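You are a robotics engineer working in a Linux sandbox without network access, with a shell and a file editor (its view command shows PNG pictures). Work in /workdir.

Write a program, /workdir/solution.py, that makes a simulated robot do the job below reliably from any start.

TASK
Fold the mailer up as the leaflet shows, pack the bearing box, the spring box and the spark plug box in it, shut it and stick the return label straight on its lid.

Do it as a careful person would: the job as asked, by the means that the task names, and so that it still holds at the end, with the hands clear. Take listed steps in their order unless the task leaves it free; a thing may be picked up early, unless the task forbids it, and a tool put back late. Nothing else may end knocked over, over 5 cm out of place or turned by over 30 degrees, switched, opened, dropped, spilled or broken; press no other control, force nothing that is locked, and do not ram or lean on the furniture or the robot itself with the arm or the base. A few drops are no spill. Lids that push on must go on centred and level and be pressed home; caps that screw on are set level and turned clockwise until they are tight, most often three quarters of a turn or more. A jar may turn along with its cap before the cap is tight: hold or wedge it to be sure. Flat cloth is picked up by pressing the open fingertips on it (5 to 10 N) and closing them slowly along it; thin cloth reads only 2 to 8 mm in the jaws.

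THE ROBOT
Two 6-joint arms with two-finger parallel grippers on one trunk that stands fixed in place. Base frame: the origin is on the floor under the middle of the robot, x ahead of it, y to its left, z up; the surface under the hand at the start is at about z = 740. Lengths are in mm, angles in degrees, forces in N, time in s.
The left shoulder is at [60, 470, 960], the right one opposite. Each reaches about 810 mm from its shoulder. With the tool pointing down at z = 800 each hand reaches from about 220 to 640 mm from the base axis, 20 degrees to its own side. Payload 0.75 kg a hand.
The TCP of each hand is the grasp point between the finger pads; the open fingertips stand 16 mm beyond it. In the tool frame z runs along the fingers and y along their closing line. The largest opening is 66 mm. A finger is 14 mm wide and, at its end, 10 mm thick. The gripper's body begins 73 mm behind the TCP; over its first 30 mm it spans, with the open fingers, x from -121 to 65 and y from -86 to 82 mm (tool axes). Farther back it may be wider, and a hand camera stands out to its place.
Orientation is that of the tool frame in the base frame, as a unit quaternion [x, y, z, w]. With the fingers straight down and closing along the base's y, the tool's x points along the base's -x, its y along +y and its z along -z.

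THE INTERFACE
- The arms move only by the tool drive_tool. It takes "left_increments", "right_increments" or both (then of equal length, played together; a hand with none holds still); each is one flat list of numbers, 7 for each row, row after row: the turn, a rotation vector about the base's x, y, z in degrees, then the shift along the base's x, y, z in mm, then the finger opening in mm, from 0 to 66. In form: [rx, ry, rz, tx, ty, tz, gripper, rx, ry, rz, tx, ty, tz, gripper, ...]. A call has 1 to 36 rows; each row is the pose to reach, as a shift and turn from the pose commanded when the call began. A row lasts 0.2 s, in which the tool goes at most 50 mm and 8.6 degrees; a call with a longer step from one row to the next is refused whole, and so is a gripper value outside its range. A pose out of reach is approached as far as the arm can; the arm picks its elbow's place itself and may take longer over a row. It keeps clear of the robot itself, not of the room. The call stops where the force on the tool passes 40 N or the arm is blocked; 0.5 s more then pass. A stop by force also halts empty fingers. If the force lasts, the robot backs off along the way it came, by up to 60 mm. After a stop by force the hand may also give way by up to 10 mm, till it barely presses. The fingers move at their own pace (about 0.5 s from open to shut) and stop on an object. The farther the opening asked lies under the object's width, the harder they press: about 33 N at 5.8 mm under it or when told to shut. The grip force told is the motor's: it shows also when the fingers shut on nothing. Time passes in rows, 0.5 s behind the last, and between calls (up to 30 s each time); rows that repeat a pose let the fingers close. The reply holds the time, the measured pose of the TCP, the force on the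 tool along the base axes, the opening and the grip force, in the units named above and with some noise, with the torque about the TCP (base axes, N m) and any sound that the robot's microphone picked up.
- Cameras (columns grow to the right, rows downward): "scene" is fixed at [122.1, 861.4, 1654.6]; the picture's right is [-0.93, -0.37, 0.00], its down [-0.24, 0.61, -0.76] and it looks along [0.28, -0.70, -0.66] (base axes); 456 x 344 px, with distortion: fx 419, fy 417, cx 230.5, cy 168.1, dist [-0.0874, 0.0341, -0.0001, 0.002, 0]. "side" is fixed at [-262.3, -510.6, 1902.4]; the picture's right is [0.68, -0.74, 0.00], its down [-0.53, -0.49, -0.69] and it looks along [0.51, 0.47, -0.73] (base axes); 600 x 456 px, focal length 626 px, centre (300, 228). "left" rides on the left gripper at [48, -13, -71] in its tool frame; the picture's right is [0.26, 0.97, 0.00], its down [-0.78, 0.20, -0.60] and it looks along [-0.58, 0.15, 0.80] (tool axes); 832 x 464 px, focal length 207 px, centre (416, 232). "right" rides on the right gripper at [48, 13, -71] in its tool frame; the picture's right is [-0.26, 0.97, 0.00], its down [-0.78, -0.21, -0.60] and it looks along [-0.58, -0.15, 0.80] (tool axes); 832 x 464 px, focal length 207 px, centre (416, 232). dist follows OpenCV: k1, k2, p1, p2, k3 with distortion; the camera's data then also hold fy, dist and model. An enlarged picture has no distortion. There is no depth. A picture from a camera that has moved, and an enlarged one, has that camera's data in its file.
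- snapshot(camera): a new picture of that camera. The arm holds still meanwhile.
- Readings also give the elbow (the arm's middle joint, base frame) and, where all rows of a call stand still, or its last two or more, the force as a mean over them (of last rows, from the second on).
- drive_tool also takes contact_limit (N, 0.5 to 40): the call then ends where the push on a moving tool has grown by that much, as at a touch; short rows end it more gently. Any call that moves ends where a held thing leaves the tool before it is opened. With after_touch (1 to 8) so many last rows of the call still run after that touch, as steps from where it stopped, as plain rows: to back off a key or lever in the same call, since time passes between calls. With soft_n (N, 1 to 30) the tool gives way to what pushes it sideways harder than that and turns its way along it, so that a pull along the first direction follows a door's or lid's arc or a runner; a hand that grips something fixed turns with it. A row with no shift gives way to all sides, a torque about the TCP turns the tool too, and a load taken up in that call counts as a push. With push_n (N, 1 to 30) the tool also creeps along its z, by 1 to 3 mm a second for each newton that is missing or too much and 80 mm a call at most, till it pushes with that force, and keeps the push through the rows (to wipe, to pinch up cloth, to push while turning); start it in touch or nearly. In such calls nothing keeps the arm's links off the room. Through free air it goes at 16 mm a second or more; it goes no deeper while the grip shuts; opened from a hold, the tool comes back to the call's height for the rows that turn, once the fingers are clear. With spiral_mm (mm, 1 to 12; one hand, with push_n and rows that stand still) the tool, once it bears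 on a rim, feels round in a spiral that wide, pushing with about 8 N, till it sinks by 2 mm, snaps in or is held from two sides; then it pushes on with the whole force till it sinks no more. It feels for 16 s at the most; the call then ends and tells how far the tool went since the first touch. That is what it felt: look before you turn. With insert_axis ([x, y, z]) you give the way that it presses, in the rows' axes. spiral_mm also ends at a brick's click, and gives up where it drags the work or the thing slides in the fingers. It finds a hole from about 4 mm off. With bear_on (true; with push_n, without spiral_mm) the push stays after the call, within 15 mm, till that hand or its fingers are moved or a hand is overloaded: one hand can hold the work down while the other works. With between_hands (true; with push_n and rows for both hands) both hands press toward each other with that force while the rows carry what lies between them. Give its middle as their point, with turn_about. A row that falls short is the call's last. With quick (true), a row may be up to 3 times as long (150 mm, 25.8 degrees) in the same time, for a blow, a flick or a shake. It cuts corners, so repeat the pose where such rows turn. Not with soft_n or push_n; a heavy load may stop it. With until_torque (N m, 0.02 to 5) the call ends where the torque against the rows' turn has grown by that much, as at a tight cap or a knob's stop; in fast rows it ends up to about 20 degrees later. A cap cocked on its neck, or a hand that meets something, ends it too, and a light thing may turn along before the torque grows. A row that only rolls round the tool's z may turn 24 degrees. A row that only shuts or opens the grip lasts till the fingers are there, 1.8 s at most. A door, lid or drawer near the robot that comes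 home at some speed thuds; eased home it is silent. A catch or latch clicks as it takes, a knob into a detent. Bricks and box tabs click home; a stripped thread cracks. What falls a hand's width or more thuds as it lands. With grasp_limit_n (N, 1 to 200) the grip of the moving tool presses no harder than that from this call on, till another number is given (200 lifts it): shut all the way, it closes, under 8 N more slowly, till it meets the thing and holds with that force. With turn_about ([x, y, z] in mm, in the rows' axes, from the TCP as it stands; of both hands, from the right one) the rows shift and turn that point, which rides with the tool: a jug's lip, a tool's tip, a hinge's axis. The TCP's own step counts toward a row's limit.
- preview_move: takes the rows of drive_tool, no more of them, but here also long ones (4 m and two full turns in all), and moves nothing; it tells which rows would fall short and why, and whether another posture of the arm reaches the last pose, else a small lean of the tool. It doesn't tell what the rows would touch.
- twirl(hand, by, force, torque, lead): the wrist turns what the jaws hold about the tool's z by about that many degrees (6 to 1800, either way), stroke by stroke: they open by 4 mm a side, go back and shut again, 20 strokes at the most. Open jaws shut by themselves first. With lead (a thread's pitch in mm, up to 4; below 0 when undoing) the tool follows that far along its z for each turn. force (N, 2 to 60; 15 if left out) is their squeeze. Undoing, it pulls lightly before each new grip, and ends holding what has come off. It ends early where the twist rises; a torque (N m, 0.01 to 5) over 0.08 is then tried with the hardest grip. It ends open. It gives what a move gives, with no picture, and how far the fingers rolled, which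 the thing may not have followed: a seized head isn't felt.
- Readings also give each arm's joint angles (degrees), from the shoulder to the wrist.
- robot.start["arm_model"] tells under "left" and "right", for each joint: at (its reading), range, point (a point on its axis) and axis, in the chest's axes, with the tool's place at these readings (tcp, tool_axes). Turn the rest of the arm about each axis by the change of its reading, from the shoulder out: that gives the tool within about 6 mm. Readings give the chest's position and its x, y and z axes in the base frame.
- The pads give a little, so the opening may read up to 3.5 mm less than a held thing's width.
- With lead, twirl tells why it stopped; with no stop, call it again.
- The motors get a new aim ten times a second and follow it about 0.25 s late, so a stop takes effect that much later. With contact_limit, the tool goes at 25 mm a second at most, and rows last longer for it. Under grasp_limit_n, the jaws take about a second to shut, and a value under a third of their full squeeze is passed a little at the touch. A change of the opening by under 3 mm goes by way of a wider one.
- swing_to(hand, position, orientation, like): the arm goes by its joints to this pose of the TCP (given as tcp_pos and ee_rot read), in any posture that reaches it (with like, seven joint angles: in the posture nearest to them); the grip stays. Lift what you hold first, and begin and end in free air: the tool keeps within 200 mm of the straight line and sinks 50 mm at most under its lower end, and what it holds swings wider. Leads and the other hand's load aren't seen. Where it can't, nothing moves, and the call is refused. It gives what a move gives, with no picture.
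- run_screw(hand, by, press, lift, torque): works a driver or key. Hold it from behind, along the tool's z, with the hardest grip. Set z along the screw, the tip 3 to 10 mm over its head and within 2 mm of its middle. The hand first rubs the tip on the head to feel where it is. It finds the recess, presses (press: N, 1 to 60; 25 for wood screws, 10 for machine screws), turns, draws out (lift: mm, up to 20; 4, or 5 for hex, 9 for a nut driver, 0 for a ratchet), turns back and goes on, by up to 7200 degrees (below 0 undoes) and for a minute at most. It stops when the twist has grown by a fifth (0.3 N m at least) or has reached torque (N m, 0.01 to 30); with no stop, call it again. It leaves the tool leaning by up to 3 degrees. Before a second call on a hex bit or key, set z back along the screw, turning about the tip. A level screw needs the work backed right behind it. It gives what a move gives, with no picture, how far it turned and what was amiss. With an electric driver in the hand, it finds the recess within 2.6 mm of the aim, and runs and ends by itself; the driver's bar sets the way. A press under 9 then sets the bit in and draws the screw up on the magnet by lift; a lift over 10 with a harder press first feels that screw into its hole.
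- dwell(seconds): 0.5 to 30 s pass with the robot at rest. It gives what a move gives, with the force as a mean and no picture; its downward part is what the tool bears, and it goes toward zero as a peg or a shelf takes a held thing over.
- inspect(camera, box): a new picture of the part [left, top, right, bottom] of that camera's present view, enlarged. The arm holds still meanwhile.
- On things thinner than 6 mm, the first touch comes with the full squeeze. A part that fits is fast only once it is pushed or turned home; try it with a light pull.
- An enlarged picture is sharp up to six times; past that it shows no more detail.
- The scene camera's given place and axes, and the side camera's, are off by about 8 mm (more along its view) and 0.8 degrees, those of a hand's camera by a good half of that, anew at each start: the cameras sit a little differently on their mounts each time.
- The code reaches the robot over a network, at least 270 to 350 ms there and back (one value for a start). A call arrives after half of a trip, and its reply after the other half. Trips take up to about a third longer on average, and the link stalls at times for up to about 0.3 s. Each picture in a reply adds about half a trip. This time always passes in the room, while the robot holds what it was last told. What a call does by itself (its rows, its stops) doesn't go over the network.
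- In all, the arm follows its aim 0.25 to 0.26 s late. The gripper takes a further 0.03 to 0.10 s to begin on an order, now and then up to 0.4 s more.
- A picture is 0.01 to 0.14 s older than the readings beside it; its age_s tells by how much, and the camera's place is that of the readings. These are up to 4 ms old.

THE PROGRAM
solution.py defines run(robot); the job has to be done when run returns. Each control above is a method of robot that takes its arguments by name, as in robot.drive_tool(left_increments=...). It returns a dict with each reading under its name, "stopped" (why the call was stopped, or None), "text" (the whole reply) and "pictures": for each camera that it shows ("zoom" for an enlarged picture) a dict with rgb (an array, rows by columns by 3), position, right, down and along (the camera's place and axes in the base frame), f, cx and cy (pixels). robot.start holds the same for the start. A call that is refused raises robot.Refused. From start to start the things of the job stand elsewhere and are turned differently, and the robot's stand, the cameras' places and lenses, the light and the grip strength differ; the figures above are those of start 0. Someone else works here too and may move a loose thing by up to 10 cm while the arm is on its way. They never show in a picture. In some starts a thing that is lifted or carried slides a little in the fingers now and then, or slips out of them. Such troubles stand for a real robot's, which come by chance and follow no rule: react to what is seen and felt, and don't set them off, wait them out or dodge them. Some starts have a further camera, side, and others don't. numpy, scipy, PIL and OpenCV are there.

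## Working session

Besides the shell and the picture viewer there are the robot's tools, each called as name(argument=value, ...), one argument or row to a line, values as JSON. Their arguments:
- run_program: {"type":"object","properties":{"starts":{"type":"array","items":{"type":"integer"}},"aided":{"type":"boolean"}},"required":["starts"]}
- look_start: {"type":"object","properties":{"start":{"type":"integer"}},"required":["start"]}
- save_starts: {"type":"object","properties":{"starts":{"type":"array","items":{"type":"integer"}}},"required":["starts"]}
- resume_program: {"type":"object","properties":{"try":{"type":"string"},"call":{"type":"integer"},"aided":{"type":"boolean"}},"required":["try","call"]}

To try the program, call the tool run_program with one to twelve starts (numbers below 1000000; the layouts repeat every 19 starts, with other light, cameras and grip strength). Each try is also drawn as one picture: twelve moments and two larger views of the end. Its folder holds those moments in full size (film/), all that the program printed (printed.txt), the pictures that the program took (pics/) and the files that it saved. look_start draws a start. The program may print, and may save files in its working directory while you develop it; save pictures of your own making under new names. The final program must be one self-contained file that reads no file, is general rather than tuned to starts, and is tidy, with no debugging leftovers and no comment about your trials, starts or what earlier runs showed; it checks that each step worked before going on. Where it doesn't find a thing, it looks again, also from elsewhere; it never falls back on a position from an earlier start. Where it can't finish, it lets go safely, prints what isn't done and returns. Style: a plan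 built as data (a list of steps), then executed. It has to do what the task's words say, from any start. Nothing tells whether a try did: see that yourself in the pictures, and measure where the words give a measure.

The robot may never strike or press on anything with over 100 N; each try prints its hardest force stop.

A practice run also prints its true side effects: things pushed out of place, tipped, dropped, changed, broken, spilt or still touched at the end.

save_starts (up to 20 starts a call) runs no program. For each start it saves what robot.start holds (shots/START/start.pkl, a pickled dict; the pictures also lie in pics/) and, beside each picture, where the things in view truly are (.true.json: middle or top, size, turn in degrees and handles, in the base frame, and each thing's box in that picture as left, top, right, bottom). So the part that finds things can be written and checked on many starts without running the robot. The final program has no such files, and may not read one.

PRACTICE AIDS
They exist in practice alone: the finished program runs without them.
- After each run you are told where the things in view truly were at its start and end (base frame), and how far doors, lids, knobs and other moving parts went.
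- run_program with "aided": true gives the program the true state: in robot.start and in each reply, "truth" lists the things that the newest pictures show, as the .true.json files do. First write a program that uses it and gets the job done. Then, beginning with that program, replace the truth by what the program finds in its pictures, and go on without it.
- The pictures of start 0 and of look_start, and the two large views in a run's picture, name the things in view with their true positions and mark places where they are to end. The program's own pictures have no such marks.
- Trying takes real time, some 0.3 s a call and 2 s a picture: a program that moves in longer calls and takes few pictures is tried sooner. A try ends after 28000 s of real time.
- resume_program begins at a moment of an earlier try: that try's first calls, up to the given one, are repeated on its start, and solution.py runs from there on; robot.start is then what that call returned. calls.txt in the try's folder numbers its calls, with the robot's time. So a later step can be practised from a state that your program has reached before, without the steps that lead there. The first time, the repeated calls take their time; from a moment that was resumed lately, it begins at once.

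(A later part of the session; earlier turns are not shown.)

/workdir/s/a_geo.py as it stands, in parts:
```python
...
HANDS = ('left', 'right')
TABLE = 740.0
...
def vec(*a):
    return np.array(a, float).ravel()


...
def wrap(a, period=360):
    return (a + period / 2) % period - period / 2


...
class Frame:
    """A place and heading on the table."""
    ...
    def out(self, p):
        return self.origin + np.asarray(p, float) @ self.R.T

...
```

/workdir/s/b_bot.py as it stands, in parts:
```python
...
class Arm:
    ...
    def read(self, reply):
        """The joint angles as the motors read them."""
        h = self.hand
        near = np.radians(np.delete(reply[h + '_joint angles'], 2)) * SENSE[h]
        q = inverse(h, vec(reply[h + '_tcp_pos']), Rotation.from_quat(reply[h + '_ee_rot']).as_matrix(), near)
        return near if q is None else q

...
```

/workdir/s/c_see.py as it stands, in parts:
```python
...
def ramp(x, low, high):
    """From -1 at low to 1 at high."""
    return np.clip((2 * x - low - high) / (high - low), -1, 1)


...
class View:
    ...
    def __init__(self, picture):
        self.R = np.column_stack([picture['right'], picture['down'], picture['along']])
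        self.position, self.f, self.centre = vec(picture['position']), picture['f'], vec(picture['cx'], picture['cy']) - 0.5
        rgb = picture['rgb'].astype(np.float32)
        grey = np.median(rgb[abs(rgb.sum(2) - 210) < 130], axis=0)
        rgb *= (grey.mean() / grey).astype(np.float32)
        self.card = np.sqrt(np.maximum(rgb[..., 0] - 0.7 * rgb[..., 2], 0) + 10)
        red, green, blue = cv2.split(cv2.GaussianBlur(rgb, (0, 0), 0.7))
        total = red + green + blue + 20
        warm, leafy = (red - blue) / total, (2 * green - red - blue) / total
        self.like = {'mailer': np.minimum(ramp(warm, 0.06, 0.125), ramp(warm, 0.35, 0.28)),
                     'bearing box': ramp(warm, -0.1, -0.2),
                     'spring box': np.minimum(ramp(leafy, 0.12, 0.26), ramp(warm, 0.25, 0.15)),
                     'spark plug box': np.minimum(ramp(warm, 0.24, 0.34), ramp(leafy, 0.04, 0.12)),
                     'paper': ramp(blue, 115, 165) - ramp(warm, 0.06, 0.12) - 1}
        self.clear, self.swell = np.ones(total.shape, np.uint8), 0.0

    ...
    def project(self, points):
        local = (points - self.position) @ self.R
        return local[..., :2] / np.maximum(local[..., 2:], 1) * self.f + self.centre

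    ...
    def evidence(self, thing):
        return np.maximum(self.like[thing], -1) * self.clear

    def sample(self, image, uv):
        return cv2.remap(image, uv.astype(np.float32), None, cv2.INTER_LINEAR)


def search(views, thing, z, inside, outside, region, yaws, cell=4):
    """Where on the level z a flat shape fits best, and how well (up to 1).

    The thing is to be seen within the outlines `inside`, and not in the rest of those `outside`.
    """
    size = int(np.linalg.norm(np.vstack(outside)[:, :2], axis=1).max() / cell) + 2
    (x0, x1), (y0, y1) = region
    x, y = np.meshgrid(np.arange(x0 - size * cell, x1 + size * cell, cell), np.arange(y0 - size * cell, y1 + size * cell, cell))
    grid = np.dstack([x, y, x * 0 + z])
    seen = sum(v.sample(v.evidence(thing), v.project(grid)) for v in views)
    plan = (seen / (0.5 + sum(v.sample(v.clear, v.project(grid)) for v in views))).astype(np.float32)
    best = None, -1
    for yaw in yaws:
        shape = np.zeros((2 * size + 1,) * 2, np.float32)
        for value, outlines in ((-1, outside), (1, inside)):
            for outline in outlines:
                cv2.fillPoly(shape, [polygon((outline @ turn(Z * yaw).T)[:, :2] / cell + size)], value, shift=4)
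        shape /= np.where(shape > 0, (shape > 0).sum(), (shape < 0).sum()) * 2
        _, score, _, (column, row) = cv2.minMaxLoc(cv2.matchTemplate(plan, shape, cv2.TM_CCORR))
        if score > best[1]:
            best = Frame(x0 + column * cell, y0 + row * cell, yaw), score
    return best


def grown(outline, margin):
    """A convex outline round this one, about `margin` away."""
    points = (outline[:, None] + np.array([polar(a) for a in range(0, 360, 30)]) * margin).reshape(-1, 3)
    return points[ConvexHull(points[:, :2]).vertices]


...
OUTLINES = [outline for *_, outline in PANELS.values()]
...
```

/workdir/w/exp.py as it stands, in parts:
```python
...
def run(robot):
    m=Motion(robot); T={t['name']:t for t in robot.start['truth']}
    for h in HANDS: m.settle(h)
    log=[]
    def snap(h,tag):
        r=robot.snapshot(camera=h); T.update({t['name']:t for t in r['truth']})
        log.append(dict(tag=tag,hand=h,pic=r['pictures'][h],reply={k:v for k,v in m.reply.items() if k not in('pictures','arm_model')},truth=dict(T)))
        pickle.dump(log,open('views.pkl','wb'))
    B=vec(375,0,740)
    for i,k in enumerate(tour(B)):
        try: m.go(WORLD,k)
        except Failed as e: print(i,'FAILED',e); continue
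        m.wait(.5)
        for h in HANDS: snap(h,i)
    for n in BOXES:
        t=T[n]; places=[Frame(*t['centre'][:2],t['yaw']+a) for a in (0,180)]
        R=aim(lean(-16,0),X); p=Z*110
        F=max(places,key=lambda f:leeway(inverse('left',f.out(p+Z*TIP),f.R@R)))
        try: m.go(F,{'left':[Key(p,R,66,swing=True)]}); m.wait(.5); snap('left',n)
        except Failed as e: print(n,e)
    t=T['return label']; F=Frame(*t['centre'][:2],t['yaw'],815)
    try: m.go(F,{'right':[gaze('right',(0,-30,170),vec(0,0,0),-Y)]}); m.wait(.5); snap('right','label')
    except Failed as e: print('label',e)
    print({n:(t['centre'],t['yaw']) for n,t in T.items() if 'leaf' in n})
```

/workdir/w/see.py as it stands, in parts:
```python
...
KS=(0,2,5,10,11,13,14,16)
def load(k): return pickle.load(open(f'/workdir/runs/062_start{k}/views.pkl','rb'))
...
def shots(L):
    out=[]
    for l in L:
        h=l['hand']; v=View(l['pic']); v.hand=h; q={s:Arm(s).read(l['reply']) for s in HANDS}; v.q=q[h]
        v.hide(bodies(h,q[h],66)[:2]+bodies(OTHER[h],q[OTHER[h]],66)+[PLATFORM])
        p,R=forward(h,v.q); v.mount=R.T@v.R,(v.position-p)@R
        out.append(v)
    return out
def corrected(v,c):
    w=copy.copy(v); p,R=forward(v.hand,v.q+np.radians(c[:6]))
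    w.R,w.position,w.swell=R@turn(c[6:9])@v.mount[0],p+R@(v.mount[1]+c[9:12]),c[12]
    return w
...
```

View /workdir/w/a.png

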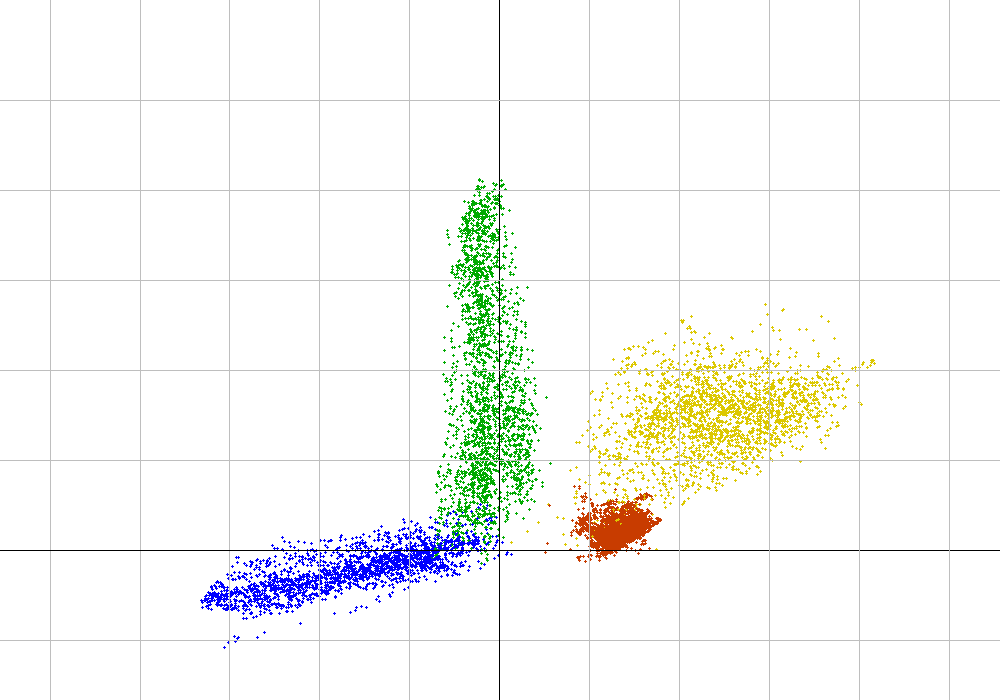

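View /workdir/w/b.png

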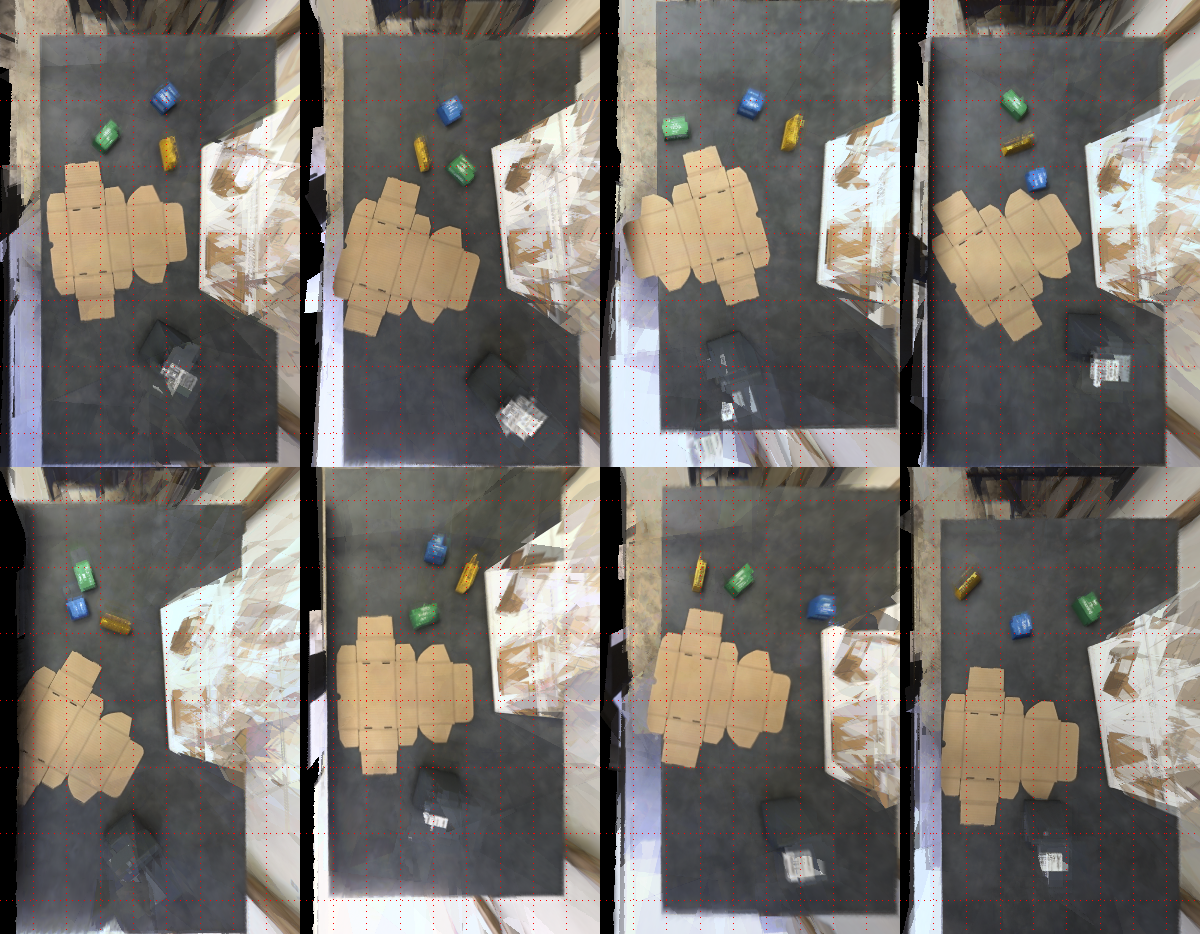

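```bash
cd /workdir; python3 - <<'E'
s=open('s/c_see.py').read()
a=s.index("        self.like = {"); b=s.index("        self.clear, self.swell")
s=s[:a]+"""        self.like = {'mailer': np.minimum(ramp(warm, 0.04, 0.1), ramp(leafy, 0.11, 0.07)),
                     'bearing box': ramp(warm, -0.07, -0.14),
                     'spring box': np.minimum(ramp(leafy, 0.05, 0.11), ramp(warm, 0.1, 0.06)),
                     'spark plug box': np.minimum(ramp(leafy, 0.055, 0.1), ramp(warm, 0.06, 0.11)),
                     'paper': np.minimum(ramp(total / grey.sum(), 1.7, 2.2), ramp(abs(warm), 0.09, 0.05))}
"""+s[b:]
s=s.replace("return np.maximum(self.like[thing], -1) * self.clear","return self.like[thing] * self.clear")
a=s.index("def search("); b=s.index("    best = None, -1")
s=s[:a]+'''def plan_view(views, thing, z, corner, cells, cell):
    """How like the thing each spot of the level z looks, from -1 to 1; columns run along x and rows along y."""
    x, y = np.meshgrid(*(c + np.arange(n) * cell for c, n in zip(corner, cells)))
    pixels = [view.project(np.dstack([x, y, x * 0 + z])) for view in views]
    seen = sum(view.sample(view.evidence(thing), uv) for view, uv in zip(views, pixels))
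    return (seen / (0.2 + sum(view.sample(view.clear, uv) for view, uv in zip(views, pixels)))).astype(np.float32)


def search(views, thing, z, inside, outside, region, yaws, cell=4):
    """Where on the level z a flat shape fits best, and how well (up to 1).

    The thing is to be seen within the outlines `inside`, and not in the rest of those `outside`.
    """
    size = int(np.linalg.norm(np.vstack(outside)[:, :2], axis=1).max() / cell) + 2
    (x0, x1), (y0, y1) = region
    plan = plan_view(views, thing, z, vec(x0, y0) - size * cell, vec(x1 - x0, y1 - y0) // cell + 2 * size + 1, cell)
'''+s[b:]
s=s.replace('''def grown(outline''','''def measure(view, thing, z, near):
    """Place, length and width of the rectangular patch of this thing that lies at a place on the level z; or None."""
    corner, disc = near.origin[:2] - 80, cv2.getStructuringElement(cv2.MORPH_ELLIPSE, (21, 21))
    patches = cv2.morphologyEx((plan_view([view], thing, z, corner, (320, 320), 0.5) > 0).astype(np.uint8), cv2.MORPH_CLOSE, disc)
    cv2.fillPoly(patches, cv2.findContours(patches, cv2.RETR_EXTERNAL, cv2.CHAIN_APPROX_NONE)[0], 1)
    for contour in cv2.findContours(cv2.morphologyEx(patches, cv2.MORPH_OPEN, disc), cv2.RETR_EXTERNAL, cv2.CHAIN_APPROX_NONE)[0]:
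        if cv2.pointPolygonTest(contour, (160, 160), True) > -10:
            middle, (a, b), yaw = cv2.minAreaRect(contour)
            return Frame(*(corner + vec(middle) / 2), yaw + 90 * (b > a)), max(a, b) / 2, min(a, b) / 2
    return None


def rectangle(length, width):
    return np.array([(x * length / 2, y * width / 2, 0) for x, y in ((-1, -1), (1, -1), (1, 1), (-1, 1))])


def grown(outline''')
open('s/c_see.py','w').write(s)
E
cat > w/t4.py <<'E'
exec(open('/workdir/w/see.py').read())
CAL=pickle.load(open('w/cal.pkl','rb'))
BOXES = {'bearing box': (54, 54, 19), 'spring box': (75, 46, 18), 'spark plug box': (88, 24, 22)}
for k in KS:
    L=load(k); V=shots(L); x=CAL[k]; W=[corrected(v,x[13*HANDS.index(v.hand):][:13]) for v in V]; T=L[-1]['truth']
    P,sc=search(W[:20],'mailer',TABLE,OUTLINES,[grown(o,30) for o in OUTLINES],((200,560),(-250,200)),[T['mailer']['yaw']],2); bias=(P.origin-T['mailer']['centre'])*(1,1,0)
    print(k,round(sc,2),bias[:2])
    def rep(n,F,per): return (F.origin-bias-T[n]['centre'])[:2].round().tolist(),round(wrap(F.yaw-T[n]['yaw'],per),1)
    for n,(a,b,h) in BOXES.items():
        per=90 if a==b else 180
        F,sc=search(W[:20],n,TABLE+h*.8,[rectangle(a,b)],[rectangle(a+40,b+40)],((200,850),(-100,650)),range(0,per,6)); o=[n,round(sc,2),*rep(n,F,per)]
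        for l,w in zip(L,W):
            if l['tag']==n:
                F2,sc=search([w],n,TABLE+h*.8,[rectangle(a,b)],[rectangle(a+40,b+40)],((F.origin[0]-130,F.origin[0]+130),(F.origin[1]-130,F.origin[1]+130)),range(0,per,6))
                r=measure(w,n,TABLE+h/2,F2); o+=['|',round(sc,2),*rep(n,r[0],per),round(r[1]),round(r[2])]
        print('   ',*o)
    n='return label'; F,sc=search(W[:20],'paper',815,[rectangle(70,80)],[rectangle(110,120)],((250,720),(-540,-170)),range(-150,-30,4)); o=[n,round(sc,2),*rep(n,F,180)]
    for i in (1,-1):
        if i==1 or L[-1]['tag']=='label': r=measure(W[i],'paper',815,F); r[0].yaw-=90; o+=['|',*rep(n,r[0],180),round(r[1]),round(r[2])]
    print('   ',*o)
    F,sc=search(W[:20],'paper',TABLE,[rectangle(420,16)+Y*8],[rectangle(480,40)-Y*4],((540,850),(-200,300)),range(-110,-69,2))
    print('    leaflet',round(sc,2),F.origin[:2],F.yaw,(Frame(*T['mailer leaflet']['centre'][:2],T['mailer leaflet']['yaw']).out((0,-96,0))+bias)[:2] if 'mailer leaflet' in T else '')
E
python3 w/t4.py
```

```text
0 0.88 [-6.  0.]
    bearing box 0.53 [-5.0, 0.0] 0.0 | 0.59 [-4.0, 2.0] 0.3 59 58
    spring box 0.63 [-2.0, 0.0] 0.0 | 0.63 [-3.0, -2.0] 0.2 81 52
    spark plug box 0.65 [-3.0, 0.0] -5.0 | 0.69 [-3.0, 2.0] 0.1 94 28
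    return label 0.87 [-2.0, 0.0] 2.0 | [0.0, 2.0] 0.1 84 80 | [2.0, 3.0] 0.0 81 79
    leaflet 0.81 [700.  40.] -90 [699.   42.7]
2 0.87 [ 4. -2.]
    bearing box 0.55 [-5.0, -14.0] -31.0 | 0.62 [-0.0, -3.0] -0.7 59 59
    spring box 0.66 [-3.0, -3.0] 2.0 | 0.64 [-2.0, -2.0] -0.2 82 52
    spark plug box 0.73 [-4.0, -1.0] -2.0 | 0.71 [-2.0, -1.0] -0.3 94 29
    return label 0.84 [-1.0, -2.0] 3.0 | [-3.0, 1.0] -0.6 82 80
    leaflet 0.87 [696.  52.] -84 [695.7  48.3]
5 0.86 [-3.  4.]
    bearing box 0.58 [-4.0, 4.0] 0.0 | 0.63 [-3.0, 1.0] 1.2 60 59
    spring box 0.63 [-5.0, -2.0] 0.0 | 0.66 [-3.0, -0.0] 0.8 81 51
    spark plug box 0.63 [-3.0, 6.0] 0.0
    return label 0.7 [1.0, 3.0] -1.0 | [3.0, 1.0] 0.8 83 81 | [3.0, 4.0] 0.9 81 77
    leaflet 0.84 [764.  60.] -94 
10 0.85 [5. 0.]
    bearing box 0.69 [-2.0, 0.0] -2.0 | 0.77 [-1.0, 2.0] -0.3 60 59
    spring box 0.62 [-2.0, 1.0] 2.0 | 0.63 [0.0, 2.0] 0.2 80 51
    spark plug box 0.72 [-1.0, 1.0] -2.0 | 0.73 [-1.0, 0.0] 0.4 94 28
    return label 0.86 [-1.0, 0.0] 3.0 | [-0.0, 6.0] 89.2 91 85
    leaflet 0.84 [672.  56.] -86 [670.2  54.3]
11 0.73 [ 2. -2.]
    bearing box 0.61 [-1.0, -5.0] -6.0 | 0.67 [-1.0, -2.0] 0.1 59 59
    spring box 0.66 [-2.0, -2.0] -2.0 | 0.63 [-1.0, -1.0] -0.3 80 51
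    spark plug box 0.69 [-2.0, -2.0] 1.0 | 0.75 [-1.0, -1.0] -0.9 94 28
    return label 0.59 [-2.0, 1.0] 0.0 | [-3.0, -1.0] 89.6 83 83 | [-3.0, -1.0] 89.6 81 80
    leaflet 0.76 [592.  76.] -88 [594.2  68.3]
13 0.86 [3. 2.]
    bearing box 0.64 [-10.0, -21.0] -3.0 | 0.59 [-1.0, -0.0] 0.5 60 59
    spring box 0.64 [-3.0, -3.0] -7.0 | 0.63 [-3.0, -3.0] 0.0 82 52
    spark plug box 0.7 [-5.0, 4.0] -1.0 | 0.65 [-2.0, -2.0] 0.7 95 29
    return label 0.81 [-1.0, 0.0] -3.0 | [0.0, -2.0] 89.8 85 83 | [0.0, -3.0] -0.2 81 79
    leaflet 0.83 [668. 184.] -86 [668.2 176.3]
14 0.79 [10. -3.]
    bearing box 0.49 [-32.0, -10.0] 26.0
    spring box 0.61 [1.0, 0.0] 0.0 | 0.66 [-1.0, -3.0] 0.0 82 53
    spark plug box 0.79 [-1.0, 1.0] -1.0 | 0.73 [-1.0, -2.0] 0.0 95 29
    return label 0.82 [-6.0, 0.0] -1.0 | [-5.0, 0.0] -0.5 85 77 | [-5.0, 1.0] -0.7 81 78
    leaflet 0.86 [772.  -4.] -88 
16 0.87 [-4.  1.]
    bearing box 0.66 [-3.0, -2.0] -10.0 | 0.64 [-2.0, 1.0] 0.4 59 59
    spring box 0.62 [2.0, 5.0] 10.0 | 0.67 [-2.0, 0.0] -0.4 81 51
    spark plug box 0.67 [-5.0, -1.0] -5.0 | 0.69 [-1.0, 1.0] -0.2 95 28
    return label 0.84 [2.0, -1.0] 1.0 | [0.0, 2.0] 0.3 82 76 | [0.0, 2.0] 0.2 81 76
    leaflet 0.82 [696. -48.] -82 [691.9 -49.4]
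```

```bash
cd /workdir && ls -la . s w && wc -l s/*.py w/*.py
```

```text
.:
total 64
drwxr-xr-x  9 agent agent  4096 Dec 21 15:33 .
drwxr-xr-x 22 root  root   4096 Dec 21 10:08 ..
drwxr-xr-x  3 agent agent  4096 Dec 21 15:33 old
drwxr-xr-x  2 agent agent  4096 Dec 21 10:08 pics
drwxr-xr-x 71 agent agent  4096 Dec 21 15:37 runs
drwxr-xr-x  2 agent agent  4096 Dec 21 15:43 s
drwxr-xr-x 21 agent agent  4096 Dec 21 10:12 shots
-rw-r--r--  1 agent agent 19944 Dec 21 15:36 solution.py
drwxr-xr-x  3 agent agent  4096 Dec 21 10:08 start0
drwxr-xr-x  2 agent agent  4096 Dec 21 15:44 w

s:
total 88
drwxr-xr-x 2 agent agent  4096 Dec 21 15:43 .
drwxr-xr-x 9 agent agent  4096 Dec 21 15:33 ..
-rw-r--r-- 1 agent agent 10797 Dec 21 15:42 a_geo.py
-rw-r--r-- 1 agent agent  7164 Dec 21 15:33 b_bot.py
-rw-r--r-- 1 agent agent 12010 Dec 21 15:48 c_see.py
-rw-r--r-- 1 agent agent 14565 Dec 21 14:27 d_fold.py
-rw-r--r-- 1 agent agent  6116 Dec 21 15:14 e_pack.py
-rw-r--r-- 1 agent agent  2247 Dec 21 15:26 f_label.py
-rw-r--r-- 1 agent agent  3973 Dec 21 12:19 x_dev.py
-rw-r--r-- 1 agent agent  4638 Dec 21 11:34 x_dry.py
-rw-r--r-- 1 agent agent  2151 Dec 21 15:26 x_run.py
-rw-r--r-- 1 agent agent  1363 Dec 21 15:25 x_steps.py

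w:
total 75172
drwxr-xr-x 2 agent agent     4096 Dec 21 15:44 .
drwxr-xr-x 9 agent agent     4096 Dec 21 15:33 ..
-rw-r--r-- 1 agent agent    74637 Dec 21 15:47 a.png
-rw-r--r-- 1 agent agent  1666409 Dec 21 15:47 b.png
-rw-r--r-- 1 agent agent     2234 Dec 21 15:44 cal.pkl
-rw-r--r-- 1 agent agent     3944 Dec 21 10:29 cal.py
-rw-r--r-- 1 agent agent     1152 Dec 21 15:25 dry.py
-rw-r--r-- 1 agent agent     1943 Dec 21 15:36 exp.py
-rw-r--r-- 1 agent agent      729 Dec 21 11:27 f.txt
-rw-r--r-- 1 agent agent 75121891 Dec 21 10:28 fits.pkl
-rw-r--r-- 1 agent agent      906 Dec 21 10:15 geo.py
-rw-r--r-- 1 agent agent     1656 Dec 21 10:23 kin.py
-rwxr-xr-x 1 agent agent      187 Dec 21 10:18 last.sh
-rw-r--r-- 1 agent agent     5561 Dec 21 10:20 lib0.py
-rw-r--r-- 1 agent agent    10293 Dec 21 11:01 lib1.py
-rw-r--r-- 1 agent agent      815 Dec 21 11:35 mk.py
-rw-r--r-- 1 agent agent      810 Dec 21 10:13 mont.py
-rw-r--r-- 1 agent agent      176 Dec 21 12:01 o1.txt
-rw-r--r-- 1 agent agent      251 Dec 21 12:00 o2.txt
-rwxr-xr-x 1 agent agent       67 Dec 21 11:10 p.sh
-rw-r--r-- 1 agent agent     1843 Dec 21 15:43 see.py
-rw-r--r-- 1 agent agent      261 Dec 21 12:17 steps_walls.py
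-rw-r--r-- 1 agent agent      955 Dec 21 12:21 t.py
-rw-r--r-- 1 agent agent      753 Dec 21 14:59 t2.py
-rw-r--r-- 1 agent agent     1006 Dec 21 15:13 t3.py
-rw-r--r-- 1 agent agent     1868 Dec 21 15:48 t4.py
  289 s/a_geo.py
  151 s/b_bot.py
  231 s/c_see.py
  259 s/d_fold.py
  114 s/e_pack.py
   44 s/f_label.py
   55 s/x_dev.py
   78 s/x_dry.py
   36 s/x_run.py
   13 s/x_steps.py
   62 w/cal.py
   25 w/dry.py
   35 w/exp.py
   15 w/geo.py
   26 w/kin.py
  107 w/lib0.py
  169 w/lib1.py
   14 w/mk.py
   14 w/mont.py
   33 w/see.py
    4 w/steps_walls.py
   29 w/t.py
   15 w/t2.py
   18 w/t3.py
   22 w/t4.py
 1858 total
```

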